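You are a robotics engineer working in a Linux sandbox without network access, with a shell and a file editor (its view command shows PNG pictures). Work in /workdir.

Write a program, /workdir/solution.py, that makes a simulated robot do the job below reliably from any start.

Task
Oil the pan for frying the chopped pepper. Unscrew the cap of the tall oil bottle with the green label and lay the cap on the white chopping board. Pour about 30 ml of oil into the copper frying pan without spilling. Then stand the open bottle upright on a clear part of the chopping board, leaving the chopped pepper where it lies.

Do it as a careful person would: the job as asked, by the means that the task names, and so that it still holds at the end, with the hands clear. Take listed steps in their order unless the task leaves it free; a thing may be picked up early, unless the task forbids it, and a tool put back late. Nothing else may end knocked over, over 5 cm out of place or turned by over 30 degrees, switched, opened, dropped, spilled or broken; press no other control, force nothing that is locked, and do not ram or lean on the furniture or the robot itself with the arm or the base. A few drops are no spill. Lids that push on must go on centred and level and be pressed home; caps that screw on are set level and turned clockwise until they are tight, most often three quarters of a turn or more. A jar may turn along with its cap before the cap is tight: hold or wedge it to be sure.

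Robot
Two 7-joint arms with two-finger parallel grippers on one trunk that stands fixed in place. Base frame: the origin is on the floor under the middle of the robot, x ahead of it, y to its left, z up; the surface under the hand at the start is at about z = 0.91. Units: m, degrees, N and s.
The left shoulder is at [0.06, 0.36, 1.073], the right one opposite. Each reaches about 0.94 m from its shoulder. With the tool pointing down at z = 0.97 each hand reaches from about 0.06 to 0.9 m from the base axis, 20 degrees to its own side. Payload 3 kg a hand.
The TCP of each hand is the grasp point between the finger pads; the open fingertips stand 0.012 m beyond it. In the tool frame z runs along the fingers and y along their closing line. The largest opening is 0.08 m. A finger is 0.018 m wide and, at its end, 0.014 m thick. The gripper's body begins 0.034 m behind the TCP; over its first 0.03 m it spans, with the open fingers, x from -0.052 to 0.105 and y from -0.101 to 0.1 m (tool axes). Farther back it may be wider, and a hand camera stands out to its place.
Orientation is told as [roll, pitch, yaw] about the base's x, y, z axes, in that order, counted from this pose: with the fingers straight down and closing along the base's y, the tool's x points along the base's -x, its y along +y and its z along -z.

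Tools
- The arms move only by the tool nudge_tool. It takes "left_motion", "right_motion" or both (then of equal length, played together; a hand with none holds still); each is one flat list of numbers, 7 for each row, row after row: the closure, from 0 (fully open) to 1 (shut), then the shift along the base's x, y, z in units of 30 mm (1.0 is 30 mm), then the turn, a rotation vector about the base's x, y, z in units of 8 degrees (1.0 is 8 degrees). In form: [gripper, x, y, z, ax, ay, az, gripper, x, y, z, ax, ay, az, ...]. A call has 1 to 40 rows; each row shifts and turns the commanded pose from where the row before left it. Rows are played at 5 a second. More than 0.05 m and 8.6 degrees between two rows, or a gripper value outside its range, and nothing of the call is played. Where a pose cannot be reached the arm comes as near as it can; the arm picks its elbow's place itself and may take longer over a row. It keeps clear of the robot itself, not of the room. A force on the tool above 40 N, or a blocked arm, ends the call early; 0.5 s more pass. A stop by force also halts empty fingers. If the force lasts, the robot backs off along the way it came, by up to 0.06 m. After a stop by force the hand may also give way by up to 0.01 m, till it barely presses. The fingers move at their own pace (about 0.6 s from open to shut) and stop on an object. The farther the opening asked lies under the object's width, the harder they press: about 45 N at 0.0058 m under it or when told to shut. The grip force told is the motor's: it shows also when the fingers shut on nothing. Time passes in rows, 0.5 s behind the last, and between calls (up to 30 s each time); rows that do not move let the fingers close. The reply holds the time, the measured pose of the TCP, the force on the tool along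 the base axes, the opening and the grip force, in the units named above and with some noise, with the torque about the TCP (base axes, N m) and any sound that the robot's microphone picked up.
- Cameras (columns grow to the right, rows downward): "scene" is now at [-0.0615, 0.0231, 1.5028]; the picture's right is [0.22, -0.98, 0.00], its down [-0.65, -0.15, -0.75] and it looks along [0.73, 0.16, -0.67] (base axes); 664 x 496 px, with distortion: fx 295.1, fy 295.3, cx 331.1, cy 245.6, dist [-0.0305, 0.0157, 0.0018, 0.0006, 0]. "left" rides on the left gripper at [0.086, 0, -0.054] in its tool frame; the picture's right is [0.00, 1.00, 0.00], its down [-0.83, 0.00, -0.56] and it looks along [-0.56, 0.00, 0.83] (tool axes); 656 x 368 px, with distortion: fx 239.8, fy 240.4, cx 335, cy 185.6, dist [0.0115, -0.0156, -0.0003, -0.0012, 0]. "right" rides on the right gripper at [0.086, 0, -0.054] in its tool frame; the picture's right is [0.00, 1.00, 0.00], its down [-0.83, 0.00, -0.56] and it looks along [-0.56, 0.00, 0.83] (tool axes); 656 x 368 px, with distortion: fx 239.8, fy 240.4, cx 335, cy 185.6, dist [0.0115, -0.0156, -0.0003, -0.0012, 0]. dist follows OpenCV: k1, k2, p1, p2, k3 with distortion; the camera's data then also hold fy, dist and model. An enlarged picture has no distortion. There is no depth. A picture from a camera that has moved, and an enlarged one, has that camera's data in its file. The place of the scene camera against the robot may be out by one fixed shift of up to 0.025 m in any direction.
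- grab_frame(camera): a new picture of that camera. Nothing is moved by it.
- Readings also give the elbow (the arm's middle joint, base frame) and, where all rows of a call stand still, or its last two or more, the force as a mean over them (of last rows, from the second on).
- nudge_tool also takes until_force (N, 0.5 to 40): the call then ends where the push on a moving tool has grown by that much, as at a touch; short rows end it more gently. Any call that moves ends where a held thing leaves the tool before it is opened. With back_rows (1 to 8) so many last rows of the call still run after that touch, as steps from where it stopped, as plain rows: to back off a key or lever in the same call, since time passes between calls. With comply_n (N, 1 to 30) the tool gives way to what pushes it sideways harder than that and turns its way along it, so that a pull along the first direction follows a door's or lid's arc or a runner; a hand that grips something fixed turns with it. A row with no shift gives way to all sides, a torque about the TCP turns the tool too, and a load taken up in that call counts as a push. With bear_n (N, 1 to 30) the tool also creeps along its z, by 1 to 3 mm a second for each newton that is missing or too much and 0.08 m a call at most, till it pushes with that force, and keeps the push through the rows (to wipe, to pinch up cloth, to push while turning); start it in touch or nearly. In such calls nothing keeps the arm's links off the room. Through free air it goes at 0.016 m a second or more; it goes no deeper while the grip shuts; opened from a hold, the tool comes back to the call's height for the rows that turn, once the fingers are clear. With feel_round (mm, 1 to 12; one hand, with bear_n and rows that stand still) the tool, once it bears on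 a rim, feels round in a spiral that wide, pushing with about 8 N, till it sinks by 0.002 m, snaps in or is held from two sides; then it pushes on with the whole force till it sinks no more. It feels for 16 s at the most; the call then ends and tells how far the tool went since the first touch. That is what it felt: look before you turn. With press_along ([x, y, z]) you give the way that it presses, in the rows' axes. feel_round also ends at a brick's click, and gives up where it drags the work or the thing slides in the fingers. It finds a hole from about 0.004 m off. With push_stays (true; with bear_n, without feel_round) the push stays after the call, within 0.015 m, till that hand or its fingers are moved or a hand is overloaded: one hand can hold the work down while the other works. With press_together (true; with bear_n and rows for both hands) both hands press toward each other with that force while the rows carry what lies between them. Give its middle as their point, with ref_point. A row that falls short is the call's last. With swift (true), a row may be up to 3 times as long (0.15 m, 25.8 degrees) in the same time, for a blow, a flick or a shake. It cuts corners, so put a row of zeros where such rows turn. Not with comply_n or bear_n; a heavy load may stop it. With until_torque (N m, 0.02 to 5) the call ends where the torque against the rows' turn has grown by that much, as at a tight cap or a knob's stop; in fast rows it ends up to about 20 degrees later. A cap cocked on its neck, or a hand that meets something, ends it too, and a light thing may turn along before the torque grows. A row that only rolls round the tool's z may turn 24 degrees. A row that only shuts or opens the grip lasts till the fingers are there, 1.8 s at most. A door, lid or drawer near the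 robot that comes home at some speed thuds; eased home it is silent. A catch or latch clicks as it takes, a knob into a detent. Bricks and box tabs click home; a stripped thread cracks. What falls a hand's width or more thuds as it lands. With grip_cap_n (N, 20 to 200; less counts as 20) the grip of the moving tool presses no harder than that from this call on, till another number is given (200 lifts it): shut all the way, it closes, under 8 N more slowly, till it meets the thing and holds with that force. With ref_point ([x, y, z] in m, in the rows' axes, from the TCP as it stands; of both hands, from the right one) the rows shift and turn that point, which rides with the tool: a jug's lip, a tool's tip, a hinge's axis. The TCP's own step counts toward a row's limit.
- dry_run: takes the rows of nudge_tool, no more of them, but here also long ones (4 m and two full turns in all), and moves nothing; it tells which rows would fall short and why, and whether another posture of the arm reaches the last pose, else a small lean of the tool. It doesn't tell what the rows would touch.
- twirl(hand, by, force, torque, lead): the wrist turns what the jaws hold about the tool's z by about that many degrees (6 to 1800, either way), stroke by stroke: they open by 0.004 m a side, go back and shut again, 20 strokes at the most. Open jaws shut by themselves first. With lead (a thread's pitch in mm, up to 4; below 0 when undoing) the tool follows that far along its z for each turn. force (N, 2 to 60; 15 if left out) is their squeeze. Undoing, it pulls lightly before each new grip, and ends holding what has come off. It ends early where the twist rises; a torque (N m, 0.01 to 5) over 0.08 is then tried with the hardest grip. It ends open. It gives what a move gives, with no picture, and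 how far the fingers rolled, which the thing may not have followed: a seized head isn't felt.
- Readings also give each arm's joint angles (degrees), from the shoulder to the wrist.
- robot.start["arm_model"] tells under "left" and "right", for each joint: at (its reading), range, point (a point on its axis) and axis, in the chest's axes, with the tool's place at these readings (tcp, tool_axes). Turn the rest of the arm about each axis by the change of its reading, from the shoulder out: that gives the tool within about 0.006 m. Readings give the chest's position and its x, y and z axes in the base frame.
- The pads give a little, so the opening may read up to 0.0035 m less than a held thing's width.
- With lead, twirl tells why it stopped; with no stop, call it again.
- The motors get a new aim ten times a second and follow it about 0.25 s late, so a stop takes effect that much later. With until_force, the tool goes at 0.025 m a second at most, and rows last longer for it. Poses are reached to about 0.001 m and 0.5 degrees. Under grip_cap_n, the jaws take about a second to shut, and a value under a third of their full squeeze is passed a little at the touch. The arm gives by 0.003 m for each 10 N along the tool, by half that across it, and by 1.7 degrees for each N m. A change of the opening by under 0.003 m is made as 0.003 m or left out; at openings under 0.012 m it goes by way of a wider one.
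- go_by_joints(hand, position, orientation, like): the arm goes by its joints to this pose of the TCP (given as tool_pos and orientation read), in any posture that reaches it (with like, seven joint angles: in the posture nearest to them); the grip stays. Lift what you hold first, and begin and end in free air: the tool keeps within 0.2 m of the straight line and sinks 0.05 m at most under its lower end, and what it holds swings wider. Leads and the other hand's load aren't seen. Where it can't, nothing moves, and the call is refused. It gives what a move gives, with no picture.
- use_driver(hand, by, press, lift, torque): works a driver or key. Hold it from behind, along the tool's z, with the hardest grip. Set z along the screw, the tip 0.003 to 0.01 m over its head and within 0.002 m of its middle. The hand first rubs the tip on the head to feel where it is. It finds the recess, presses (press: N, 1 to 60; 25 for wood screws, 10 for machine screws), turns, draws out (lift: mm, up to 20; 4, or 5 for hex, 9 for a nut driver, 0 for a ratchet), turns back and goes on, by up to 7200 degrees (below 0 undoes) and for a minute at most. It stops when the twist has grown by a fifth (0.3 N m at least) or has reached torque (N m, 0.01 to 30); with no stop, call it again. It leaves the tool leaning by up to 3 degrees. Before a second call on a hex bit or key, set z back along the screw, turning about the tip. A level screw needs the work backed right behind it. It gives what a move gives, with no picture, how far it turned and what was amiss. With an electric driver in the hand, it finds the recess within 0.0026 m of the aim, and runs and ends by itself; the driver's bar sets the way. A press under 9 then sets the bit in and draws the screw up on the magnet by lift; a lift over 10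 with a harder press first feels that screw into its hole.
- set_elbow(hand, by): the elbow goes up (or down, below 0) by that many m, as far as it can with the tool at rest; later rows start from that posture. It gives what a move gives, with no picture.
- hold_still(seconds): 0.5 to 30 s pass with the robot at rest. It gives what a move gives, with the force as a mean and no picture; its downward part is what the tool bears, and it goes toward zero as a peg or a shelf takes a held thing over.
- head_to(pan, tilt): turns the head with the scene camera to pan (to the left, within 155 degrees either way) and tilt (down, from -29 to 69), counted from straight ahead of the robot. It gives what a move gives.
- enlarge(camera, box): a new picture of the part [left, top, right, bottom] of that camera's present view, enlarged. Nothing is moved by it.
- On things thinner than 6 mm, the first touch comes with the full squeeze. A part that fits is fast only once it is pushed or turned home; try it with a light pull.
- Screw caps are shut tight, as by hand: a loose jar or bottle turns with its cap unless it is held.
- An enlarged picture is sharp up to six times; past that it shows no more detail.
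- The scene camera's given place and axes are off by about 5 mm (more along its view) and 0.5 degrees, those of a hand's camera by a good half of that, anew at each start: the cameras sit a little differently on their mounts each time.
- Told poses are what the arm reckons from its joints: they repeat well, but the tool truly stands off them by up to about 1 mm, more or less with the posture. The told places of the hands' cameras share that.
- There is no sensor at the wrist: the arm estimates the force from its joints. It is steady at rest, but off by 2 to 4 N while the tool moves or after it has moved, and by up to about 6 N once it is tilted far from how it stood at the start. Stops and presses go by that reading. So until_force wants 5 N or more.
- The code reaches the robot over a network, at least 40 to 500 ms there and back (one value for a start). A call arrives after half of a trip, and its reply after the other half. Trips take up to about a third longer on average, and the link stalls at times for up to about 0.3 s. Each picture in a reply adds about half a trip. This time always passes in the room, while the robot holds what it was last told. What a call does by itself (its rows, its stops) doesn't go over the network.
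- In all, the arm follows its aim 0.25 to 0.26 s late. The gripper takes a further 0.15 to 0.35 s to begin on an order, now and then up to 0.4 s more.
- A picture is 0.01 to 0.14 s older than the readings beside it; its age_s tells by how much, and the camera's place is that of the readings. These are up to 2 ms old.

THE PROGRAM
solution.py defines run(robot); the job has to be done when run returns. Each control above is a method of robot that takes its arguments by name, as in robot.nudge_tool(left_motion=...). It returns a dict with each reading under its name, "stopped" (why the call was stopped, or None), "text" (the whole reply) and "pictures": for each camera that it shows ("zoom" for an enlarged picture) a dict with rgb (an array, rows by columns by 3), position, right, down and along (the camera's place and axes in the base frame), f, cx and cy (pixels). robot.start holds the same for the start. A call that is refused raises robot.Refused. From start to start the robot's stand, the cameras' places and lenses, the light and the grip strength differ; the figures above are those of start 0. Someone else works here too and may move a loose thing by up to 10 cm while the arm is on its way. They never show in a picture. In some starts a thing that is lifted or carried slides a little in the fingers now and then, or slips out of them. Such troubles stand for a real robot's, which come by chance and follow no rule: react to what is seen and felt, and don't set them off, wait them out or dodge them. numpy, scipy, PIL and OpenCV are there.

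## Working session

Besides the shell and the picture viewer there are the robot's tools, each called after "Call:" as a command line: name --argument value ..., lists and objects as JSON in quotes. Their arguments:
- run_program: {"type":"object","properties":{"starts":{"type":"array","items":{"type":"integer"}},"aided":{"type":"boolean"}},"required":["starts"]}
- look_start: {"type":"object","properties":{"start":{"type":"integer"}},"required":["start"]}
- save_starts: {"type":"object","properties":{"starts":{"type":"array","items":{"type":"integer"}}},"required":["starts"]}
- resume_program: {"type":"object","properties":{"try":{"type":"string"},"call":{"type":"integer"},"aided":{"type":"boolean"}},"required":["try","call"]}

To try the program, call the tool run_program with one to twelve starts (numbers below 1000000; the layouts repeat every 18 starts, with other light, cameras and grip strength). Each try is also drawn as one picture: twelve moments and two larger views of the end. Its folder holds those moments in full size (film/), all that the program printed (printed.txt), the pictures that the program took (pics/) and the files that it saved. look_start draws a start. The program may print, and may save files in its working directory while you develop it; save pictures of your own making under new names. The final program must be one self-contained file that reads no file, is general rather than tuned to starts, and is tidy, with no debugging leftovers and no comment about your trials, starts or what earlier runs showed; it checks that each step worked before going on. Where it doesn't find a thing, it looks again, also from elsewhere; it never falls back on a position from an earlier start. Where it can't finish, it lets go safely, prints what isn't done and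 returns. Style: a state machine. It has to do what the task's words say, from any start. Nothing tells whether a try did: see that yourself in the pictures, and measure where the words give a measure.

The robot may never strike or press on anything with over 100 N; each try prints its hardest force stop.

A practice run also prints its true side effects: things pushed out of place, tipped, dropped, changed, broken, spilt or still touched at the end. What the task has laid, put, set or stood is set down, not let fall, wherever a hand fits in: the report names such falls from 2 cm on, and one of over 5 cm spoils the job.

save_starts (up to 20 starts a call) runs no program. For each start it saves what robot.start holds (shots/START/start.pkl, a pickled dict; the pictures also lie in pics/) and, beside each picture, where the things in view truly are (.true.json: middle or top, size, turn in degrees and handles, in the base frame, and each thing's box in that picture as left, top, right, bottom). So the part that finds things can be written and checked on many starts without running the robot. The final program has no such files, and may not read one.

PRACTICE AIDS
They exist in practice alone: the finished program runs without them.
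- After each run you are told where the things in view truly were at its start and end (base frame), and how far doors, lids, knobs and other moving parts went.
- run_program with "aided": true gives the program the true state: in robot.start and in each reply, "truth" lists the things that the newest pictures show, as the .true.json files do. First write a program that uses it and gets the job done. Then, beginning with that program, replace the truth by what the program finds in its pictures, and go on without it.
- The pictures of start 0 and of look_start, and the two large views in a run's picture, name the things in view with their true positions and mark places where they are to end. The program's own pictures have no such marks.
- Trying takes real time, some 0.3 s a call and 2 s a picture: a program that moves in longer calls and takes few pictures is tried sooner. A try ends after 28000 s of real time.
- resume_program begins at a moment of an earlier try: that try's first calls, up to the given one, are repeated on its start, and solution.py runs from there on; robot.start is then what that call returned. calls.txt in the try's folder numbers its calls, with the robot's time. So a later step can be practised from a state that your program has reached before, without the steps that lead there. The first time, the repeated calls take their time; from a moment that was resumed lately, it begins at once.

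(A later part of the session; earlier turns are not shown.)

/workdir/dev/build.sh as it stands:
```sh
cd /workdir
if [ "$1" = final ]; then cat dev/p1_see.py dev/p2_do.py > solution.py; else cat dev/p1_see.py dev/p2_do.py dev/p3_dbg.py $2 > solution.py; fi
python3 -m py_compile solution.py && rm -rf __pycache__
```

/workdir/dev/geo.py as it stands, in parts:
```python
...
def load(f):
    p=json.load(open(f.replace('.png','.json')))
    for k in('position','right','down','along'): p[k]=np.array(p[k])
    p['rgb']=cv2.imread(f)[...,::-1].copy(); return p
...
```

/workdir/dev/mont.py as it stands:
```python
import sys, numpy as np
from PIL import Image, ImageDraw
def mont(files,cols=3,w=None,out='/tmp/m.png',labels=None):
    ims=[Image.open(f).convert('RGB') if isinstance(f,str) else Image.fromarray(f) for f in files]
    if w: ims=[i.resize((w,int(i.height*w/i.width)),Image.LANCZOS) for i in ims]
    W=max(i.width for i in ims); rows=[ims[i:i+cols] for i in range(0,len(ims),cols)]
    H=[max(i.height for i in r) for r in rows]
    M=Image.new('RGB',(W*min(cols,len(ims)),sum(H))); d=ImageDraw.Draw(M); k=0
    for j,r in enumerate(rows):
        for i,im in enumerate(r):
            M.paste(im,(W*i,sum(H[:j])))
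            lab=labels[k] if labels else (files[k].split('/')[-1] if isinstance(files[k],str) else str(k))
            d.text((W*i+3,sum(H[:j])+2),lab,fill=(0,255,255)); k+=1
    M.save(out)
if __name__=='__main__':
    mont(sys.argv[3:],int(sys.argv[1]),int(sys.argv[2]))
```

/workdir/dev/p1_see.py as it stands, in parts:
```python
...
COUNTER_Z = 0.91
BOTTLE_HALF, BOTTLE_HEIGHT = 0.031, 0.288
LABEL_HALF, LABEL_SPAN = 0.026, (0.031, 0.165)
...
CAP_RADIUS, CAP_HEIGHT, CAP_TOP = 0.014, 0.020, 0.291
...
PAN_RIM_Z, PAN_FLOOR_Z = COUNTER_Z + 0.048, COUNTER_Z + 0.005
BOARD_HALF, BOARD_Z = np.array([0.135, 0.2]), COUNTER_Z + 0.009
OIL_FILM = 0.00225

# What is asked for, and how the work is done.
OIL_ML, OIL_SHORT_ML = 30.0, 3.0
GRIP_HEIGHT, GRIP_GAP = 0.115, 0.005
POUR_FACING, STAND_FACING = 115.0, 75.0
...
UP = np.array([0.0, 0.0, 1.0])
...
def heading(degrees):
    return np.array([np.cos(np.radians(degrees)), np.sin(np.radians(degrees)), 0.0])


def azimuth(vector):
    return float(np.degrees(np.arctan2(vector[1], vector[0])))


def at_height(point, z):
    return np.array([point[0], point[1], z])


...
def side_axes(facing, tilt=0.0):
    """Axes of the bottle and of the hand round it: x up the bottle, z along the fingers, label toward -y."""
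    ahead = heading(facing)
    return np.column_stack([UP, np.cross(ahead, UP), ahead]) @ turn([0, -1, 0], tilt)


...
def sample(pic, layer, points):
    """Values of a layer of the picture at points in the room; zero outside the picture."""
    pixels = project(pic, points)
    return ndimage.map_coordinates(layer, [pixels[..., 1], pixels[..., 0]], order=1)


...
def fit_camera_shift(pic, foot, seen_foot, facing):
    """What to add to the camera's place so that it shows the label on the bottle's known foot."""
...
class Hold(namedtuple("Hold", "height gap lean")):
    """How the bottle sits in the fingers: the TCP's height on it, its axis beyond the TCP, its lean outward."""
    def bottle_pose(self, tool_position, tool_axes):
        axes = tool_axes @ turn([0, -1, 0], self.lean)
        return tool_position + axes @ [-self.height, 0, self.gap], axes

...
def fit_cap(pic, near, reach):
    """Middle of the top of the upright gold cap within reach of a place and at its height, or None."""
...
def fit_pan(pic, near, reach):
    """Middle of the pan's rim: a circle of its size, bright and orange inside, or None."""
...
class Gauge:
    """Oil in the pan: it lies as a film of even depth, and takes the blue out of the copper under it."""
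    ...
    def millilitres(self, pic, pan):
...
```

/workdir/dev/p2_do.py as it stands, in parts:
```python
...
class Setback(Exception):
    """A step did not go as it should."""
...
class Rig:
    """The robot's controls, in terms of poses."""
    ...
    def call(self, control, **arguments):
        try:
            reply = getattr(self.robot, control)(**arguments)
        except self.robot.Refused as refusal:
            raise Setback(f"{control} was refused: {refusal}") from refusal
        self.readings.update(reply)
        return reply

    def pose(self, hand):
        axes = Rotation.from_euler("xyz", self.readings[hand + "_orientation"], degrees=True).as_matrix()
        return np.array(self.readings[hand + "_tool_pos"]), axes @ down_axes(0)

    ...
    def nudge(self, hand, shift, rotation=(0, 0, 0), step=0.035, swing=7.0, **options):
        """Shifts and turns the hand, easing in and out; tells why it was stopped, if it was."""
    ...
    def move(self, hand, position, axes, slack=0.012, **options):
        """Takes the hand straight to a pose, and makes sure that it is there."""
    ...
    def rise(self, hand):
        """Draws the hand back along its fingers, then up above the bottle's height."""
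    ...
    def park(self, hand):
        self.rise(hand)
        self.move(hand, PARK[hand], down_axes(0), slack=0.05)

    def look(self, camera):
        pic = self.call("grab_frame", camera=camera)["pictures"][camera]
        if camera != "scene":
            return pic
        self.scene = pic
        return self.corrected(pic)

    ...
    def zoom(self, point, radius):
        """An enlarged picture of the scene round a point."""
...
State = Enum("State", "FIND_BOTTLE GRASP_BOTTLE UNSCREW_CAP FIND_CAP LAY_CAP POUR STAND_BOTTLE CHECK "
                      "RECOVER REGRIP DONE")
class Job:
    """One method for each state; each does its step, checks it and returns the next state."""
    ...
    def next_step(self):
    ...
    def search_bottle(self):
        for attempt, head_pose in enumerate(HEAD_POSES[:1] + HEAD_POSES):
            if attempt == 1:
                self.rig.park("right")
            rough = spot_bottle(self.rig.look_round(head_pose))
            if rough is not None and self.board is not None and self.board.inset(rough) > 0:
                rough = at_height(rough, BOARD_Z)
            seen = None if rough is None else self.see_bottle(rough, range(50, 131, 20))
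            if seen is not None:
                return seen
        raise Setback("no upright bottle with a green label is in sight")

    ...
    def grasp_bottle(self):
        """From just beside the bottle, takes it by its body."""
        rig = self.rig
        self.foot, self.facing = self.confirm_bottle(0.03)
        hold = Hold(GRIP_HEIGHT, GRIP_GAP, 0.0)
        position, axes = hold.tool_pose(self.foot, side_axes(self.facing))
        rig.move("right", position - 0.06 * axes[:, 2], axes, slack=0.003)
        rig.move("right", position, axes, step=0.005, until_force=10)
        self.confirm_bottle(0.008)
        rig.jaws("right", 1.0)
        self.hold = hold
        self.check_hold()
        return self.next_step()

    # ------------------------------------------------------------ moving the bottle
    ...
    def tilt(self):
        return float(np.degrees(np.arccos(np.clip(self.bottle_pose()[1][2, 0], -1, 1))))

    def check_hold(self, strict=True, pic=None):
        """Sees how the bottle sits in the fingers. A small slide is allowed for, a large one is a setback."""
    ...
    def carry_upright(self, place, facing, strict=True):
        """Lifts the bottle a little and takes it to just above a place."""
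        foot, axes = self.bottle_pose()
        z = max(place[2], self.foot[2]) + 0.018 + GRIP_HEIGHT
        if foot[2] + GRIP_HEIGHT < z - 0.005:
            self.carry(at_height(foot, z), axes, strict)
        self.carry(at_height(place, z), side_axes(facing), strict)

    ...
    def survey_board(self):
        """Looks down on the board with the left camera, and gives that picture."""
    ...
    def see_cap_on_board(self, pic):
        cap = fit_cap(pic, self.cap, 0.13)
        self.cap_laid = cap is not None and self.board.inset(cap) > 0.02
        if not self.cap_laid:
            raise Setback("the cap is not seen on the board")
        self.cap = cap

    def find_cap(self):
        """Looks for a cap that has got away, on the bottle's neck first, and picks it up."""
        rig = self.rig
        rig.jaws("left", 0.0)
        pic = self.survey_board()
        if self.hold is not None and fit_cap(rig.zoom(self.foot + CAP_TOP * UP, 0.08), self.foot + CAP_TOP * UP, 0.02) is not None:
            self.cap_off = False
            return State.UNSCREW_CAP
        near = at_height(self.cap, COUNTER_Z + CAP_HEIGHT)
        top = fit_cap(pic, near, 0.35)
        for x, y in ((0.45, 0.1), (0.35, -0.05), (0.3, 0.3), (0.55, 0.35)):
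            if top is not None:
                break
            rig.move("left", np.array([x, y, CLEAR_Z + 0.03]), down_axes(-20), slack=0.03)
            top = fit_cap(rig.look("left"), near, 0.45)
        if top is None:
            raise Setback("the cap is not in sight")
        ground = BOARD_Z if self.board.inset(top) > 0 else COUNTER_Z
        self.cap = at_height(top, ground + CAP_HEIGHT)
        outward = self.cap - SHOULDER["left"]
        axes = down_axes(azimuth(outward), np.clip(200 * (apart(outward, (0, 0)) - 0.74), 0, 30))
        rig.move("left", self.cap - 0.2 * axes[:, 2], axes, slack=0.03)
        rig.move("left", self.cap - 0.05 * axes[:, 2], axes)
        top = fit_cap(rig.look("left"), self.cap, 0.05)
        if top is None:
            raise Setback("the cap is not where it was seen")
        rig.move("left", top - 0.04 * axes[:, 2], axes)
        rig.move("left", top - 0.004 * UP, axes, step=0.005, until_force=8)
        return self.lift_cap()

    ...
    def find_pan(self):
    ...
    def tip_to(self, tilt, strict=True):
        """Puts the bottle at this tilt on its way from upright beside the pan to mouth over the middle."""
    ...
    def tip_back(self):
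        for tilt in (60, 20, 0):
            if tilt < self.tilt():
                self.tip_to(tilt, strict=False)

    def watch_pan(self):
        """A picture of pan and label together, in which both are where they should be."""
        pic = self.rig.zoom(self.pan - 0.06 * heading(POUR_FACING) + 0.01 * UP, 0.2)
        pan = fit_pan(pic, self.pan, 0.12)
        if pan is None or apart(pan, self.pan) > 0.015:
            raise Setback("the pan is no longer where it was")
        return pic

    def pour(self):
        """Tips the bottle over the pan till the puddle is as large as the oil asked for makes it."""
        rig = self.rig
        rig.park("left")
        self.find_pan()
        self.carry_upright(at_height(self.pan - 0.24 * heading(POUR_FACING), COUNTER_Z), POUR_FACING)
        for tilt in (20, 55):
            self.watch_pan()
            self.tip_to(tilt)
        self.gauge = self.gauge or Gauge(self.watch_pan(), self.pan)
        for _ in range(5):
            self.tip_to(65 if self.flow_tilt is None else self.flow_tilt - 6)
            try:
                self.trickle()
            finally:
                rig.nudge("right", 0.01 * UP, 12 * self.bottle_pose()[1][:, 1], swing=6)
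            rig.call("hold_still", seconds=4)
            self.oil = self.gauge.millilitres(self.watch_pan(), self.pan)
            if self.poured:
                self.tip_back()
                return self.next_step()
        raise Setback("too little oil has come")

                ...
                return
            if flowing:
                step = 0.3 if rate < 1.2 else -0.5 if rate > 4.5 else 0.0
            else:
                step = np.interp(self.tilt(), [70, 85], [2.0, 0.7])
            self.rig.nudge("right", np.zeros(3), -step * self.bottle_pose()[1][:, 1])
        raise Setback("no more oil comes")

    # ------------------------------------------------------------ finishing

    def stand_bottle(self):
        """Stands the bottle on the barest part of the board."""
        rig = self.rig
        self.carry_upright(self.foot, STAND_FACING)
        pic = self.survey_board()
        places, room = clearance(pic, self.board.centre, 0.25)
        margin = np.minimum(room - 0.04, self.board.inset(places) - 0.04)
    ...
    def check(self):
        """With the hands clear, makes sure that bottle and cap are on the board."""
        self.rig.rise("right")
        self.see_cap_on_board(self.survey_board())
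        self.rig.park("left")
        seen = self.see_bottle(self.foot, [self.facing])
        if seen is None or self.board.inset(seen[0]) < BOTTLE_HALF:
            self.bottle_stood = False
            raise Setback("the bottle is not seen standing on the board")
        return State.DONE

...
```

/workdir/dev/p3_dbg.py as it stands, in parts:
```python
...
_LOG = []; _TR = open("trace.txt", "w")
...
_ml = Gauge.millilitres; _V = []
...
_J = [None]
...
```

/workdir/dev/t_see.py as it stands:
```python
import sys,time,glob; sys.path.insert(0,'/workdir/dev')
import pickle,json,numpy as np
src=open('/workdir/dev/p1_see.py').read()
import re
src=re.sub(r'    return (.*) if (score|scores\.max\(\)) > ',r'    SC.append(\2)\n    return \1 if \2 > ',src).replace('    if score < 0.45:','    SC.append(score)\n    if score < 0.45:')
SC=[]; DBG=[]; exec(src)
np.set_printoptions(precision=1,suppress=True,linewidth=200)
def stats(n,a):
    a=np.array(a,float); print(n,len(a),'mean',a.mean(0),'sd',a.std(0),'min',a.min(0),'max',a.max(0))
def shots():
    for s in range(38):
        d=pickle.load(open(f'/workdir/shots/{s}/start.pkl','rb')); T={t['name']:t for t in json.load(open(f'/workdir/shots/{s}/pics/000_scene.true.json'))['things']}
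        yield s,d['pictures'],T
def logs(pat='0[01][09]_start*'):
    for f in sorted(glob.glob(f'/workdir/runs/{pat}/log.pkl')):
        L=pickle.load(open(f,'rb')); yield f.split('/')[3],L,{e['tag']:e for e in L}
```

```bash
cd /workdir; cat dev/x_side.py; echo ------; cat dev/level.py; ls runs/017_start18 runs/018_start13
```

```text
def side_view(job, tag):
    rig = job.rig; rig.look("scene")
    T = {t["name"]: t for t in rig.readings["truth"]}["olive oil bottle"]
    foot = np.array(T["centre"]) - 0.144 * UP; fa = T["yaw"] + 180
    z = heading(fa + 34); x = heading(fa + 124); axes = np.column_stack([x, np.cross(z, x), z])
    tcp = foot - 0.19 * heading(fa) + 0.105 * UP - axes @ [0.086, 0, -0.054]
    rig.rise("right"); rig.move("right", at_height(tcp, 1.3), side_axes(fa), slack=.05); rig.move("right", at_height(tcp, 1.3), axes, slack=.05)
    rig.move("right", at_height(tcp, 1.05), axes, slack=.003)
    for box in ([190, 100, 480, 270], [285, 130, 400, 240]):
        p = rig.call("enlarge", camera="right", box=box)["pictures"]["zoom"]; _LOG.append((0, tag, "side", [p, foot, fa], job.oil))
    rig.move("right", at_height(tcp, 1.3), axes, slack=.05); rig.move("right", at_height(tcp, 1.3), side_axes(fa), slack=.05)
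_fb = Job.find_bottle; _ck = Job.check; _tb = Job.tip_back
Job.find_bottle = lambda s: (side_view(s, "before") if not s.cap_off else 0, _fb(s))[1]
def _tb2(s):
    for w in (3, 5, 10): s.rig.call("hold_still", seconds=w); print("later", w, s.gauge.millilitres(s.watch_pan(), s.pan))
    _tb(s)
Job.tip_back = _tb2
def _ck2(s):
    r = _ck(s); print("end", s.gauge.millilitres(s.watch_pan(), s.pan)); side_view(s, "after"); s.rig.park("right"); return r
Job.check = _ck2
_J0 = Job.tilt
Job.tilt = lambda s: _J0(s) if s.hold else 0.0
------
import sys; exec(open('/workdir/dev/t_see.py').read())
from mont import mont
ims=[];lab=[]
for f in sorted(glob.glob(f'/workdir/runs/{sys.argv[1]}_start*/log.pkl'))[:int(sys.argv[2])]:
    L=[e for e in pickle.load(open(f,'rb')) if e[2]=='level']
    for e in (L[0],L[-1]):
        p,foot,fa=e[3]; ax=side_axes(fa)
        up,side=np.meshgrid(np.arange(.15,-.01,-.0002),np.arange(-.04,.04,.0005),indexing='ij')
        G=foot+up[...,None]*UP+side[...,None]*ax[:,1]-.028*ax[:,2]
        im=np.stack([sample(p,p['rgb'][...,i].astype(float),G) for i in range(3)],-1); im=(255*(im/255)**.6).astype(np.uint8).copy()
        for z in range(0,150,10): r=int((150-z)*5); im[r,:12]=[0,255,0]; cv2.putText(im,str(z),(12,r+3),0,.35,(0,255,0))
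        ims.append(im); lab.append(f"{f.split('/')[3][9:]} {e[1]} {e[4]:.1f}")
mont(ims,12,None,'/tmp/m.png',lab)
runs/017_start18:
calls.txt
film
film.png
log.pkl
pics
printed.txt
solution.py
trace.txt

runs/018_start13:
cal.pkl
calls.txt
film
film.png
pics
printed.txt
solution.py
trace.txt
```

```bash
cd /workdir; cat > dev/x_big.py <<'EOF'

def side_view(job, tag):
    rig = job.rig; rig.look("scene")
    T = {t["name"]: t for t in rig.readings["truth"]}["olive oil bottle"]
    foot = np.array(T["centre"]) - 0.144 * UP; fa = T["yaw"] + 180
    z = heading(fa + 34); x = heading(fa + 124); axes = np.column_stack([x, np.cross(z, x), z])
    tcp = foot - 0.19 * heading(fa) + 0.105 * UP - axes @ [0.086, 0, -0.054]
    rig.rise("right"); rig.move("right", at_height(tcp, 1.3), side_axes(fa), slack=.05); rig.move("right", at_height(tcp, 1.3), axes, slack=.05)
    rig.move("right", at_height(tcp, 1.05), axes, slack=.003)
    for box in ([190, 100, 480, 270], [250, 130, 440, 240]):
        p = rig.call("enlarge", camera="right", box=box)["pictures"]["zoom"]; _LOG.append((0, tag, "side", [p, foot, fa], job.oil))
    rig.move("right", at_height(tcp, 1.3), axes, slack=.05); rig.move("right", at_height(tcp, 1.3), side_axes(fa), slack=.05)
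_fb = Job.find_bottle; _ck = Job.check
Job.find_bottle = lambda s: (side_view(s, "before") if not s.cap_off else 0, _fb(s))[1]
def _ck2(s):
    side_view(s, "after"); s.rig.park("right"); s.rig.park("left"); return State.DONE
Job.check = _ck2
def _weigh(s, tag):
    f = []
    for i in range(200):
        r = s.rig.robot.nudge_tool(right_motion=[1, 0, 0, .25 * (-1) ** i, 0, 0, 0] + [1, 0, 0, 0, 0, 0, 0] * 3); f.append(r["right_contact_force"][2])
    f = np.array(f); print(tag, f.mean().round(3), f[::2].mean().round(3), f[1::2].mean().round(3), f[::2].std().round(2), f.reshape(4, -1).mean(1)); _LOG.append((0, tag, "weigh", f, 0))
def _pour(s):
    rig = s.rig; rig.park("left"); s.find_pan()
    s.carry_upright(at_height(s.pan - 0.24 * heading(POUR_FACING), COUNTER_Z), POUR_FACING); s.tip_to(0); P = rig.pose("right")
    _weigh(s, "full")
    for t in (20, 55, 80, 90): s.tip_to(t)
    for i in range(12):
        rig.nudge("right", np.zeros(3), -1.0 * s.bottle_pose()[1][:, 1]); rig.call("hold_still", seconds=1.5)
    rig.nudge("right", 0.01 * UP, 22 * s.bottle_pose()[1][:, 1], swing=6); rig.call("hold_still", seconds=4)
    s.tip_back(); rig.move("right", *P); _weigh(s, "poured"); s.oil = 30
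    return s.next_step()
Job.pour = _pour
_J0 = Job.tilt
Job.tilt = lambda s: _J0(s) if s.hold else 0.0
EOF
sh dev/build.sh dev dev/x_big.py
```

```text
(no output)
```

Call:
run_program --starts '[18,19]' --aided true

```text
start 18: the program ran to its end; ended at 1020 s after 599 calls; force stops 0; side effects: none; picture: runs/024_start18/film.png
truly, at the start (base frame, m): olive oil bottle middle [0.525, -0.15, 1.054], turned -90.0 degrees; frying pan middle [0.505, 0.347, 0.953], turned -90.0 degrees; chopping board top [0.81, -0.07, 0.919], turned -88.0 degrees; lid middle [0.525, -0.15, 1.191], turned -90.0 degrees
truly, at the end (base frame, m): olive oil bottle middle [0.733, -0.014, 1.063], turned -106.0 degrees; frying pan middle [0.505, 0.347, 0.953], turned -90.0 degrees; chopping board top [0.81, -0.07, 0.919], turned -88.0 degrees
truly, parts that move: top drawer unit drawer slides from 0 (shut) to 475 (open) mm: 0 at the start, 0 to 0 on the way, 0 at the end; gas range front left knob turns from 0 (shut) to 160 (open) degrees: 0 at the start, 0 to 0 on the way, 0 at the end; second drawer unit drawer slides from 0 (shut) to 475 (open) mm: 0 at the start, 0 to 0 on the way, 0 at the end
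full -7.424 -7.615 -7.234 0.45 [-7.512 -7.434 -7.346 -7.406]
poured -5.552 -5.752 -5.352 0.52 [-5.544 -5.532 -5.54  -5.592]
Done: about 30 ml of oil are in the pan; cap and bottle are on the board.

start 19: the program ran to its end; ended at 1052 s after 586 calls; force stops 0; side effects: none; picture: runs/024_start19/film.png
truly, at the start (base frame, m): olive oil bottle middle [0.525, -0.1, 1.054], turned -90.0 degrees; frying pan middle [0.505, 0.397, 0.953], turned -90.0 degrees; chopping board top [0.81, -0.02, 0.919], turned -88.0 degrees; lid middle [0.525, -0.1, 1.191], turned -90.0 degrees
truly, at the end (base frame, m): olive oil bottle middle [0.736, 0.039, 1.063], turned -106.0 degrees; frying pan middle [0.505, 0.397, 0.953], turned -90.0 degrees; chopping board top [0.81, -0.02, 0.919], turned -88.0 degrees; front left burner cap middle [0.5, -0.598, 0.935], turned -90.0 degrees
truly, parts that move: top drawer unit drawer slides from 0 (shut) to 475 (open) mm: 0 at the start, 0 to 0 on the way, 0 at the end; gas range front left knob turns from 0 (shut) to 160 (open) degrees: 0 at the start, 0 to 0 on the way, 0 at the end; second drawer unit drawer slides from 0 (shut) to 475 (open) mm: 0 at the start, 0 to 0 on the way, 0 at the end
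full -9.57 -9.942 -9.199 0.55 [-9.722 -9.7   -9.388 -9.472]
poured -8.406 -8.715 -8.098 0.6 [-8.026 -8.43  -8.404 -8.766]
Done: about 30 ml of oil are in the pan; cap and bottle are on the board.
```

```bash
cd /workdir; cat > dev/side2.py <<'EOF'
import sys; exec(open('/workdir/dev/t_see.py').read())
from mont import mont
ims=[];lab=[]
for f in sorted(glob.glob(f'/workdir/runs/{sys.argv[1]}_start*/log.pkl')):
    L=[e for e in pickle.load(open(f,'rb')) if e[2]=='side']
    for e in (L[0],L[2]):
        p,foot,fa=e[3]; ax=side_axes(fa)
        up,side=np.meshgrid(np.arange(.15,-.01,-.0002),np.arange(-.04,.04,.0004),indexing='ij')
        G=foot+up[...,None]*UP+side[...,None]*ax[:,1]-.029*ax[:,2]
        im=np.stack([sample(p,p['rgb'][...,i].astype(float),G) for i in range(3)],-1); im=(255*(im/255)**.6).astype(np.uint8).copy()
        for z in range(0,150,10): r=int((150-z)*5); im[r,:12]=[0,255,0]; cv2.putText(im,str(z),(12,r+3),0,.35,(0,255,0))
        ims.append(im); lab.append(f"{f.split('/')[3][9:]} {e[1]} cam {1000*(p['position'][2]-foot[2]):.0f}")
mont(ims,4,None,'/tmp/m.png',lab)
EOF
cd dev; python3 side2.py 024
```

```text
(no output)
```

View /tmp/m.png

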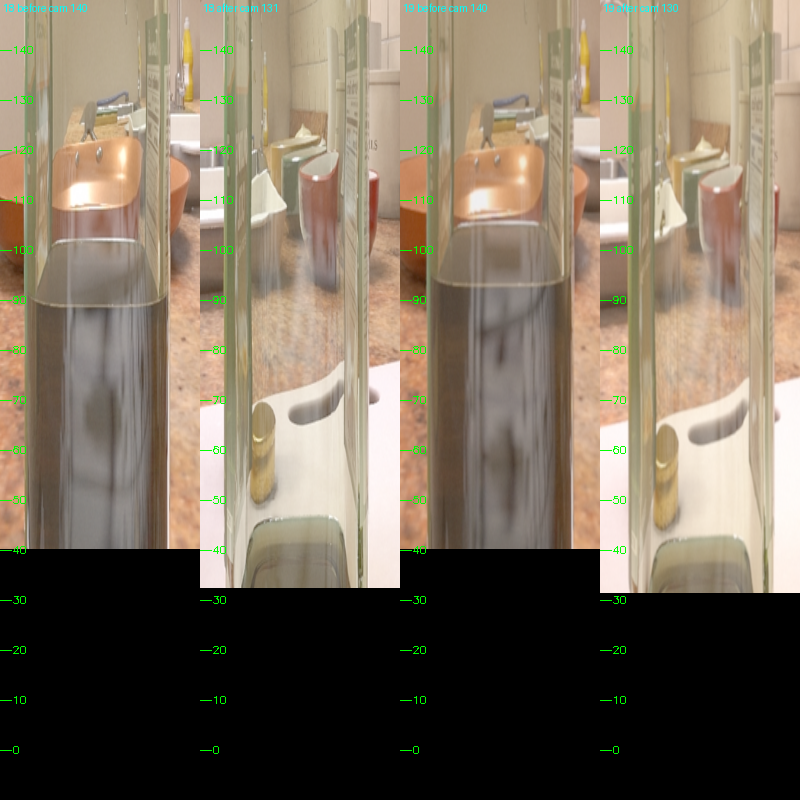

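```bash
cd /workdir; cat > dev/x_cal2.py <<'EOF'

def run(robot):
    rig = Rig.__new__(Rig); rig.robot = robot; rig.readings = dict(robot.start); rig.closure = {"left": 0.0, "right": 1.0}; rig.scene_shift = np.zeros(3)
    rig.look("scene"); T = {t["name"]: t for t in rig.readings["truth"]}
    pan = at_height(np.array(T["frying pan"]["centre"]) - [0, .097, 0], PAN_RIM_Z); h = heading(115)
    seen = fit_pan(rig.zoom(pan, .2), pan, .06)
    def at(t, **k):
        rig.move("right", at_height(pan - np.interp(t, [0, 20, 55, 70], [.245, .235, .193, .187]) * h, COUNTER_Z + np.interp(t, [0, 20, 55, 70], [.135, .149, .144, .13])), side_axes(115, t), swing=4, **k)
    for t in (0, 20, 55): at(t)
    dry = rig.zoom(seen, .17); G = Gauge(dry, seen); at(80); rig.call("hold_still", seconds=WAIT); at(87)
    area = lambda: _ml(G, rig.zoom(seen, .17), seen) / OIL_FILM / 100
    while area() < 1.0:
        rig.nudge("right", 0 * UP, -0.5 * rig.pose("right")[1][:, 1])
    rig.nudge("right", 0 * UP, -0.7 * rig.pose("right")[1][:, 1])
    F = []; P = []
    for i in range(22):
        r = rig.call("hold_still", seconds=0.6); F.append([r["time_s"], r["right_mean force"][2]])
        p = rig.zoom(seen, .17); P.append((rig.readings["time_s"] - p.get("age_s", 0), p))
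    rig.nudge("right", 0 * UP, 12 * rig.pose("right")[1][:, 1], swing=6); rig.call("hold_still", seconds=3); [at(t) for t in (55, 20, 0)]
    A = np.array([(t, _ml(G, p, seen) / OIL_FILM / 100) for t, p in P]); F = np.array(F)
    a = np.interp(F[:, 0] - .3, *A.T); m = (a < 225) & (np.arange(len(a)) > 0)
    print("area", A[:, 1].round(0)); print("F", F[:, 1]); print("FILM", m.sum(), np.polyfit(a[m], F[m, 1], 1)[0] / 9.81 / 0.915e-3 * 10)
    _pk.dump((F, A), open("cal.pkl", "wb"))
WAIT = 7
EOF
sh dev/build.sh dev dev/x_cal2.py
```

```text
(no output)
```

Call:
resume_program --try "013_start13" --call 66 --aided true

```text
start 13: the program ran to its end; ended at 183 s after 74 calls; force stops 0; side effects: oil is still touched; picture: runs/025_start13/film.png
truly, at the start (base frame, m): olive oil bottle middle [0.525, -0.1, 1.054], turned -90.0 degrees; frying pan middle [0.505, 0.397, 0.953], turned -90.0 degrees; chopping board top [0.81, -0.02, 0.919], turned -88.0 degrees; lid middle [0.525, -0.1, 1.191], turned -90.0 degrees
truly, at the end (base frame, m): olive oil bottle middle [0.606, 0.084, 1.07], turned -66.0 degrees; frying pan middle [0.505, 0.397, 0.953], turned -90.0 degrees; chopping board top [0.81, -0.02, 0.919], turned -88.0 degrees; lid middle [0.723, 0.123, 0.929], turned -121.0 degrees; chopping board middle [0.81, 0.0, 0.914], turned -88.0 degrees; top drawer unit drawer middle [0.591, -0.069, 0.785], slid to 0.0 (shut 0.0, open 0.475); whole jalapeno middle [0.974, -0.059, 0.922], turned -92.0 degrees; second drawer unit drawer middle [0.591, -0.069, 0.64], slid to 0.0 (shut 0.0, open 0.475)
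truly, parts that move: top drawer unit drawer slides from 0 (shut) to 475 (open) mm: 0 at the start, 0 to 0 on the way, 0 at the end; second drawer unit drawer slides from 0 (shut) to 475 (open) mm: 0 at the start, 0 to 0 on the way, 0 at the end
area [ 50.  80. 107. 131. 152. 174. 192. 208. 223. 236. 249. 262. 271. 278. 285. 292. 297. 301. 303. 307. 308. 309.]
F [-4.08 -3.98 -3.89 -3.83 -3.79 -3.72 -3.7  -3.67 -3.64 -3.66 -3.63 -3.58 -3.57 -3.58 -3.57 -3.56 -3.55 -3.53 -3.52 -3.49 -3.5  -3.47]
FILM 8 2.5232845003948734
```

Call:
resume_program --try "013_start16" --call 75 --aided true

```text
start 16: the program ran to its end; ended at 234 s after 90 calls; force stops 0; side effects: oil is still touched; picture: runs/026_start16/film.png
truly, at the start (base frame, m): olive oil bottle middle [0.575, -0.15, 1.054], turned -90.0 degrees; frying pan middle [0.555, 0.347, 0.953], turned -90.0 degrees; chopping board top [0.86, -0.07, 0.919], turned -88.0 degrees; lid middle [0.575, -0.15, 1.191], turned -90.0 degrees
truly, at the end (base frame, m): olive oil bottle middle [0.657, 0.032, 1.07], turned -65.0 degrees; frying pan middle [0.555, 0.347, 0.953], turned -90.0 degrees; chopping board top [0.86, -0.07, 0.919], turned -88.0 degrees; lid middle [0.775, 0.074, 0.929], turned -124.0 degrees; chopping board middle [0.86, -0.05, 0.914], turned -88.0 degrees; top drawer unit drawer middle [0.641, -0.119, 0.785], slid to 0.0 (shut 0.0, open 0.475); whole jalapeno middle [1.024, -0.109, 0.922], turned -92.0 degrees; second drawer unit drawer middle [0.641, -0.119, 0.64], slid to 0.0 (shut 0.0, open 0.475)
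truly, parts that move: top drawer unit drawer slides from 0 (shut) to 475 (open) mm: 0 at the start, 0 to 0 on the way, 0 at the end; gas range front left knob turns from 0 (shut) to 160 (open) degrees: 0 at the start, 0 to 0 on the way, 0 at the end; second drawer unit drawer slides from 0 (shut) to 475 (open) mm: 0 at the start, 0 to 0 on the way, 0 at the end
area [ 43.  75. 104. 127. 150. 169. 186. 201. 216. 229. 240. 249. 258. 263. 268. 274. 278. 282. 286. 287. 286. 284.]
F [-4.   -3.9  -3.83 -3.79 -3.72 -3.68 -3.65 -3.62 -3.58 -3.57 -3.55 -3.54 -3.53 -3.51 -3.5  -3.47 -3.47 -3.48 -3.48 -3.48 -3.46 -3.47]
FILM 8 2.4689247844918736
```

Call:
resume_program --try "013_start1" --call 66 --aided true

```text
start 1: the program ran to its end; ended at 197 s after 70 calls; force stops 0; side effects: oil is still touched; picture: runs/027_start1/film.png
truly, at the start (base frame, m): olive oil bottle middle [0.525, -0.1, 1.054], turned -90.0 degrees; frying pan middle [0.505, 0.397, 0.953], turned -90.0 degrees; chopping board top [0.81, -0.02, 0.919], turned -88.0 degrees; lid middle [0.525, -0.1, 1.191], turned -90.0 degrees
truly, at the end (base frame, m): olive oil bottle middle [0.606, 0.083, 1.073], turned -67.0 degrees; frying pan middle [0.505, 0.397, 0.953], turned -90.0 degrees; chopping board top [0.81, -0.02, 0.919], turned -88.0 degrees; lid middle [0.729, 0.12, 0.929], turned -118.0 degrees; chopping board middle [0.81, 0.0, 0.914], turned -88.0 degrees; top drawer unit drawer middle [0.591, -0.07, 0.785], slid to 0.0 (shut 0.0, open 0.475); whole jalapeno middle [0.974, -0.059, 0.922], turned -92.0 degrees; second drawer unit drawer middle [0.591, -0.07, 0.64], slid to 0.0 (shut 0.0, open 0.475)
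truly, parts that move: top drawer unit drawer slides from 0 (shut) to 475 (open) mm: 0 at the start, 0 to 0 on the way, 0 at the end; gas range front left knob turns from 0 (shut) to 160 (open) degrees: 0 at the start, 0 to 0 on the way, 0 at the end; second drawer unit drawer slides from 0 (shut) to 475 (open) mm: 0 at the start, 0 to 0 on the way, 0 at the end
area [ 41.  68.  94. 117. 137. 153. 168. 183. 199. 212. 224. 234. 243. 252. 258. 264. 265. 267. 268. 270. 274. 277.]
F [-5.12 -5.01 -4.98 -4.89 -4.87 -4.86 -4.83 -4.85 -4.86 -4.88 -4.85 -4.82 -4.81 -4.79 -4.73 -4.71 -4.72 -4.71 -4.69 -4.72 -4.72 -4.72]
FILM 10 1.012291949092228
```

Call:
resume_program --try "013_start15" --call 79 --aided true

```text
start 15: the program ran to its end; ended at 280 s after 74 calls; force stops 0; side effects: oil is still touched; picture: runs/028_start15/film.png
truly, at the start (base frame, m): olive oil bottle middle [0.575, -0.15, 1.054], turned -90.0 degrees; frying pan middle [0.555, 0.347, 0.953], turned -90.0 degrees; chopping board top [0.86, -0.07, 0.919], turned -88.0 degrees; lid middle [0.575, -0.15, 1.191], turned -90.0 degrees
truly, at the end (base frame, m): olive oil bottle middle [0.656, 0.033, 1.073], turned -67.0 degrees; frying pan middle [0.555, 0.347, 0.953], turned -90.0 degrees; chopping board top [0.86, -0.07, 0.919], turned -88.0 degrees; lid middle [0.772, 0.074, 0.929], turned -124.0 degrees; chopping board middle [0.86, -0.05, 0.914], turned -88.0 degrees; top drawer unit drawer middle [0.641, -0.12, 0.785], slid to 0.0 (shut 0.0, open 0.475); whole jalapeno middle [1.024, -0.109, 0.922], turned -92.0 degrees; second drawer unit drawer middle [0.641, -0.12, 0.64], slid to 0.0 (shut 0.0, open 0.475)
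truly, parts that move: top drawer unit drawer slides from 0 (shut) to 475 (open) mm: 0 at the start, 0 to 0 on the way, 0 at the end; gas range front left knob turns from 0 (shut) to 160 (open) degrees: 0 at the start, 0 to 0 on the way, 0 at the end; second drawer unit drawer slides from 0 (shut) to 475 (open) mm: 0 at the start, 0 to 0 on the way, 0 at the end
area [ 74. 113. 143. 169. 191. 212. 230. 244. 259. 268. 272. 278. 282. 279. 280. 280. 280. 281. 282. 282. 282. 282.]
F [-4.83 -4.78 -4.75 -4.73 -4.7  -4.7  -4.66 -4.63 -4.63 -4.56 -4.52 -4.52 -4.44 -4.42 -4.4  -4.33 -4.33 -4.32 -4.33 -4.35 -4.3  -4.32]
FILM 5 0.9398426054567113
```

```bash
cd /workdir; cat > dev/x_cal4.py <<'EOF'

def run(robot):
    rig = Rig.__new__(Rig); rig.robot = robot; rig.readings = dict(robot.start); rig.closure = {"left": 0.0, "right": 1.0}; rig.scene_shift = np.zeros(3)
    rig.look("scene"); T = {t["name"]: t for t in rig.readings["truth"]}
    pan = at_height(np.array(T["frying pan"]["centre"]) - [0, .097, 0], PAN_RIM_Z); h = heading(115); out = []
    def at(t, off=0.0, **k):
        rig.move("right", at_height(pan - (off + np.interp(t, [0, 20, 55, 70], [.245, .235, .193, .187])) * h, COUNTER_Z + np.interp(t, [0, 20, 55, 70], [.135, .149, .144, .13])), side_axes(115, t), swing=4, **k)
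    def level(tag):
        rig.call("hold_still", seconds=6)
        out.append((tag, rig.call("enlarge", camera="right", box=[225, 200, 445, 330])["pictures"]["zoom"], rig.pose("right"), rig.zoom(pan, .17), pan))
    at(0); level("start")
    for t in (0, 20, 55, 80, 88, 91.5): at(t, .24)
    rig.call("hold_still", seconds=16)
    rig.nudge("right", 0 * UP, 12 * rig.pose("right")[1][:, 1], swing=6); rig.call("hold_still", seconds=3)
    for t in (55, 20, 0): at(t, .24)
    at(0); level("after")
    _pk.dump((out, []), open("cal.pkl", "wb"))
EOF
sh dev/build.sh dev dev/x_cal4.py
```

```text
(no output)
```

Call:
resume_program --try "013_start13" --call 66 --aided true

```text
start 13: the program ran to its end; ended at 177 s after 21 calls; force stops 0; side effects: spilled 62 ml or g; oil is still touched; something was spilt; picture: runs/029_start13/film.png
truly, at the start (base frame, m): olive oil bottle middle [0.525, -0.1, 1.054], turned -90.0 degrees; frying pan middle [0.505, 0.397, 0.953], turned -90.0 degrees; chopping board top [0.81, -0.02, 0.919], turned -88.0 degrees; lid middle [0.525, -0.1, 1.191], turned -90.0 degrees
truly, at the end (base frame, m): olive oil bottle middle [0.605, 0.084, 1.073], turned -66.0 degrees; frying pan middle [0.505, 0.397, 0.953], turned -90.0 degrees; chopping board top [0.81, -0.02, 0.919], turned -88.0 degrees; lid middle [0.723, 0.123, 0.929], turned -121.0 degrees; chopping board middle [0.81, 0.0, 0.914], turned -88.0 degrees; top drawer unit drawer middle [0.591, -0.069, 0.785], slid to 0.0 (shut 0.0, open 0.475); whole jalapeno middle [0.974, -0.059, 0.922], turned -92.0 degrees; second drawer unit drawer middle [0.591, -0.069, 0.64], slid to 0.0 (shut 0.0, open 0.475)
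truly, parts that move: top drawer unit drawer slides from 0 (shut) to 475 (open) mm: 0 at the start, 0 to 0 on the way, 0 at the end; second drawer unit drawer slides from 0 (shut) to 475 (open) mm: 0 at the start, 0 to 0 on the way, 0 at the end
```

```bash
cd /workdir/dev; cat > lev3.py <<'EOF'
import sys; exec(open('/workdir/dev/t_see.py').read())
from mont import mont
ims=[];lab=[]
for r,areas in (("029_start13",["0","62ml"]),("023_start13",["0","154","231"]),("019_start16",["0","0","34","96","133","236"])):
    out=pickle.load(open(f'/workdir/runs/{r}/cal.pkl','rb'))
    if isinstance(out,tuple): out=out[0]
    for e,a in zip(out,areas):
        p=e[1]; pos,ax=e[2]
        up,side=np.meshgrid(np.arange(.0,-.06,-.0001),np.arange(-.03,.03,.0005),indexing='ij')
        G=pos+up[...,None]*ax[:,0]+side[...,None]*ax[:,1]+(.005+.029)*ax[:,2]
        im=np.stack([sample(p,p['rgb'][...,i].astype(float),G) for i in range(3)],-1); im=(255*(im/255)**.6).astype(np.uint8).copy()
        for z in range(55,115,5): rr=int((115-z)*10)-1; im[rr,:12]=[0,255,0]; cv2.putText(im,str(z),(12,rr+3),0,.35,(0,255,0))
        ims.append(im); lab.append(f"{r[:3]} {a}")
mont(ims,11,None,'/tmp/m.png',lab)
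EOF
python3 lev3.py
```

```text
(no output)
```

View /tmp/m.png

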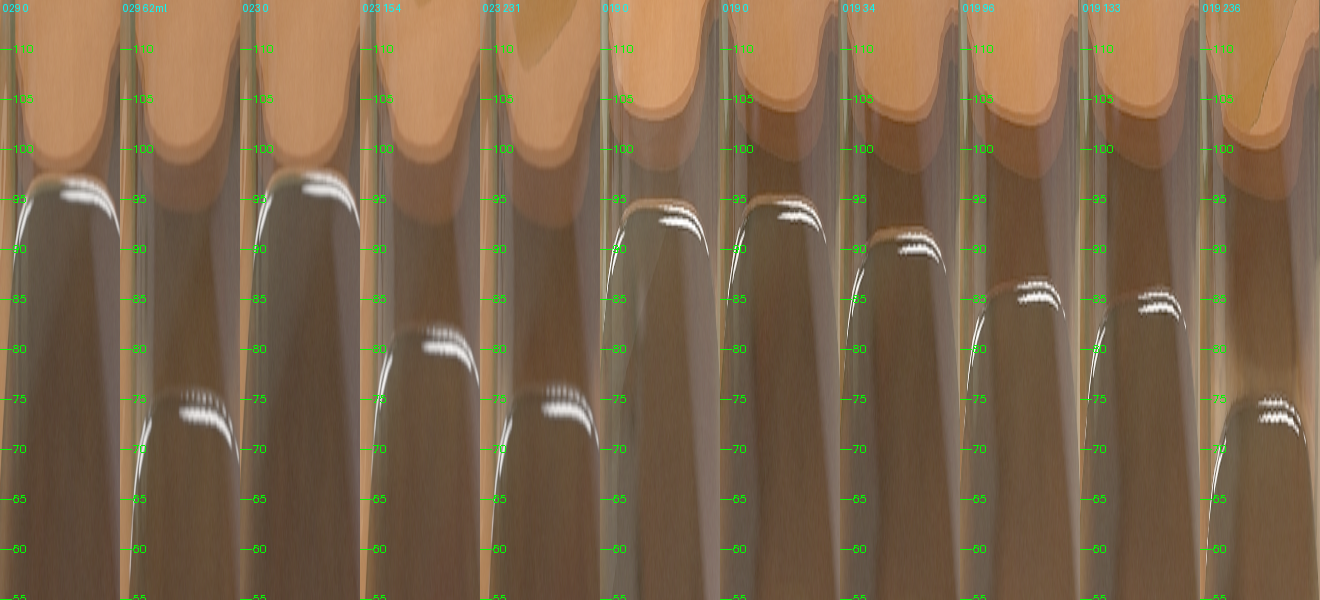

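```bash
cd /workdir; python3 - <<'EOF'
s=open('dev/p1_see.py').read()
s=s.replace("OIL_FILM = 0.00225","OIL_FILM = 0.0023").replace("BOTTLE_HALF, BOTTLE_HEIGHT = 0.031, 0.288","BOTTLE_HALF = 0.031")
s=s.replace("OIL_ML, OIL_SHORT_ML = 30.0, 3.0","OIL_ML, OIL_SHORT_ML, LEAST_TRICKLE_ML = 30.0, 3.0, 12.0\nFLOW_LAG_S = 2.3")
open('dev/p1_see.py','w').write(s)
s=open('dev/p2_do.py').read()
s=s.replace("""        self.hold = hold
        if strict and (abs(hold.height - GRIP_HEIGHT) > 0.014 or hold.gap > 0.016 or abs(hold.lean) > 8):
            raise Setback("the bottle has slid in the fingers")
""","""        slid = bool((abs(np.subtract(hold, self.hold)) > [0.003, 0.004, 2.5]).any())
        if slid:
            self.hold = hold
        if strict and (abs(hold.height - GRIP_HEIGHT) > 0.014 or hold.gap > 0.016 or abs(hold.lean) > 8):
            raise Setback("the bottle has slid in the fingers")
""".replace("""        slid = bool((abs(np.subtract(hold, self.hold)) > [0.003, 0.004, 2.5]).any())
        if slid:
""","""        if (abs(np.subtract(hold, self.hold)) > [0.003, 0.004, 2.5]).any():
"""))
old=s[s.index("        for _ in range(5):\n            self.tip_to(65 if"):s.index("    # ------------------------------------------------------------ finishing")]
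new='''        for _ in range(12):
            self.tip_to(65 if self.flow_tilt is None else self.flow_tilt - 5)
            self.watch_pan()
            try:
                self.trickle() if OIL_ML - self.oil > LEAST_TRICKLE_ML else self.sip()
            finally:
                self.tip_by(-12)
            rig.call("hold_still", seconds=4)
            self.oil = self.gauge.millilitres(self.watch_pan(), self.pan)
            if self.poured:
                self.tip_back()
                return self.next_step()
        raise Setback("too little oil has come")

    def tip_by(self, degrees):
        self.rig.nudge("right", np.zeros(3), -degrees * self.bottle_pose()[1][:, 1], swing=6)

    def trickle(self):
        """Tips by small steps, keeping the flow slow, till what is out and on its way makes the amount."""
        readings = []
        lean = self.hold.lean
        while self.tilt() < 110 and len(readings) < 150:
            pic = self.watch_pan()
            readings.append((self.rig.readings["time_s"], self.gauge.millilitres(pic, self.pan)))
            (then, before), (now, volume) = readings[-2:][0], readings[-1]
            rate = max(volume - before, 0) / max(now - then, 0.5)
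            flowing = volume > readings[0][1] + 0.7
            if flowing:
                self.flow_tilt = self.tilt() - 1
            if volume + FLOW_LAG_S * rate >= OIL_ML:
                return
            self.check_hold(pic=pic)
            if abs(self.hold.lean - lean) > 2.5:
                return
            if flowing:
                self.tip_by(0.3 if rate < 1.2 else -0.5 if rate > 4 else 0.0)
            else:
                self.tip_by(np.interp(self.tilt(), [70, 85], [2.0, 0.5]))
        raise Setback("no more oil comes")

    def sip(self):
        """Tips for a moment only, and a little farther than the last time."""
        self.flow_tilt += 0.4
        self.tip_by(self.flow_tilt - self.tilt())
        self.rig.call("hold_still", seconds=0.5)

'''
s=s.replace(old,new)
s=s.replace("""        self.rig.rise("right")
        self.see_cap_on_board(self.survey_board())""","""        self.rig.park("right")
        self.see_cap_on_board(self.survey_board())""")
s=s.replace("""        if self.hold is not None and fit_cap(rig.zoom(self.foot + CAP_TOP * UP, 0.08), self.foot + CAP_TOP * UP, 0.02) is not None:
""","""        neck = self.foot + CAP_TOP * UP
        if self.hold is not None and fit_cap(rig.zoom(neck, 0.08), neck, 0.02) is not None:
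""")
open('dev/p2_do.py','w').write(s)
EOF
cat > dev/x_res.py <<'EOF'

FLOW_LAG_S = 5.5
def run(robot):
    robot.start["pictures"] = dict(robot.start.get("pictures") or {}, scene=None)
    job = Job(robot); _J[0] = job; rig = job.rig; rig.closure["right"] = 1.0; rig.look("scene")
    job.hold = Hold(GRIP_HEIGHT, GRIP_GAP, 0.0); job.cap_off = job.cap_laid = True
    foot, ax = job.bottle_pose(); job.foot = at_height(foot, COUNTER_Z)
    sh, _ = fit_camera_shift(rig.zoom(foot + .11 * UP, .15), foot, foot, azimuth(ax[:, 2])); rig.scene_shift = sh; print(sh)
    try: job.pour()
    finally: print(" ".join(_V))
EOF
sh dev/build.sh dev dev/x_res.py
```

```text
(no output)
```

Call:
resume_program --try "013_start13" --call 66

```text
start 13: the program crashed; ended at 122 s after 7 calls; force stops 0; side effects: oil is still touched; picture: runs/030_start13/film.png
truly, at the start (base frame, m): olive oil bottle middle [0.525, -0.1, 1.054], turned -90.0 degrees; frying pan middle [0.505, 0.397, 0.953], turned -90.0 degrees; chopping board top [0.81, -0.02, 0.919], turned -88.0 degrees; lid middle [0.525, -0.1, 1.191], turned -90.0 degrees
truly, at the end (base frame, m): olive oil bottle middle [0.581, 0.093, 1.073], turned -66.0 degrees; frying pan middle [0.505, 0.397, 0.953], turned -90.0 degrees; chopping board top [0.81, -0.02, 0.919], turned -88.0 degrees; lid middle [0.723, 0.123, 0.929], turned -121.0 degrees; chopping board middle [0.81, 0.0, 0.914], turned -88.0 degrees; top drawer unit drawer middle [0.591, -0.069, 0.785], slid to 0.0 (shut 0.0, open 0.475); second drawer unit drawer middle [0.591, -0.069, 0.64], slid to 0.0 (shut 0.0, open 0.475); whole jalapeno middle [0.974, -0.059, 0.922], turned -92.0 degrees
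truly, parts that move: top drawer unit drawer slides from 0 (shut) to 475 (open) mm: 0 at the start, 0 to 0 on the way, 0 at the end; second drawer unit drawer slides from 0 (shut) to 475 (open) mm: 0 at the start, 0 to 0 on the way, 0 at the end
[-0.146 -0.022  0.076]
at call 7 
Traceback (most recent call last):
  File "solution.py", line 1054, in run
    try: job.pour()
         ~~~~~~~~^^
  File "solution.py", line 1031, in g
    try: return f(s)
                ~^^^
  File "solution.py", line 845, in pour
    self.carry_upright(at_height(self.pan - 0.24 * heading(POUR_FACING), COUNTER_Z), POUR_FACING)
    ~~~~~~~~~~~~~~~~~~^^^^^^^^^^^^^^^^^^^^^^^^^^^^^^^^^^^^^^^^^^^^^^^^^^^^^^^^^^^^^^^^^^^^^^^^^^^
  File "solution.py", line 631, in carry_upright
    self.carry(at_height(place, z), side_axes(facing), strict)
    ~~~~~~~~~~^^^^^^^^^^^^^^^^^^^^^^^^^^^^^^^^^^^^^^^^^^^^^^^^
  File "solution.py", line 620, in carry
    self.check_hold(strict)
    ~~~~~~~~~~~~~~~^^^^^^^^
  File "solution.py", line 608, in check_hold
    raise Setback("the bottle has slid in the fingers")
<run_path>.Setback: the bottle has slid in the fingers
```

Call:
resume_program --try "013_start16" --call 75

```text
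start 16: the program ran to its end; ended at 253 s after 136 calls; force stops 0; side effects: oil is still touched; picture: runs/031_start16/film.png
truly, at the start (base frame, m): olive oil bottle middle [0.575, -0.15, 1.054], turned -90.0 degrees; frying pan middle [0.555, 0.347, 0.953], turned -90.0 degrees; chopping board top [0.86, -0.07, 0.919], turned -88.0 degrees; lid middle [0.575, -0.15, 1.191], turned -90.0 degrees
truly, at the end (base frame, m): olive oil bottle middle [0.66, 0.032, 1.075], turned -65.0 degrees; frying pan middle [0.555, 0.347, 0.953], turned -90.0 degrees; chopping board top [0.86, -0.07, 0.919], turned -88.0 degrees; lid middle [0.775, 0.074, 0.929], turned -124.0 degrees; chopping board middle [0.86, -0.05, 0.914], turned -88.0 degrees; top drawer unit drawer middle [0.641, -0.119, 0.785], slid to 0.0 (shut 0.0, open 0.475); whole jalapeno middle [1.024, -0.109, 0.922], turned -92.0 degrees; second drawer unit drawer middle [0.641, -0.119, 0.64], slid to 0.0 (shut 0.0, open 0.475)
truly, parts that move: top drawer unit drawer slides from 0 (shut) to 475 (open) mm: 0 at the start, 0 to 0 on the way, 0 at the end; second drawer unit drawer slides from 0 (shut) to 475 (open) mm: 0 at the start, 0 to 0 on the way, 0 at the end
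[ 0.003  0.002 -0.007]
91.3:0.7 91.8:5.0 91.8:10.4 79.8:17.4 85.6:17.4 86.2:17.4 86.7:17.4 87.2:17.4 87.6:17.4 88.3:17.4 88.7:17.5 89.2:17.5 89.8:17.4 89.8:17.4 90.3:17.4 90.8:17.4 91.4:17.4 91.9:18.4 92.4:21.7 80.2:31.3
```

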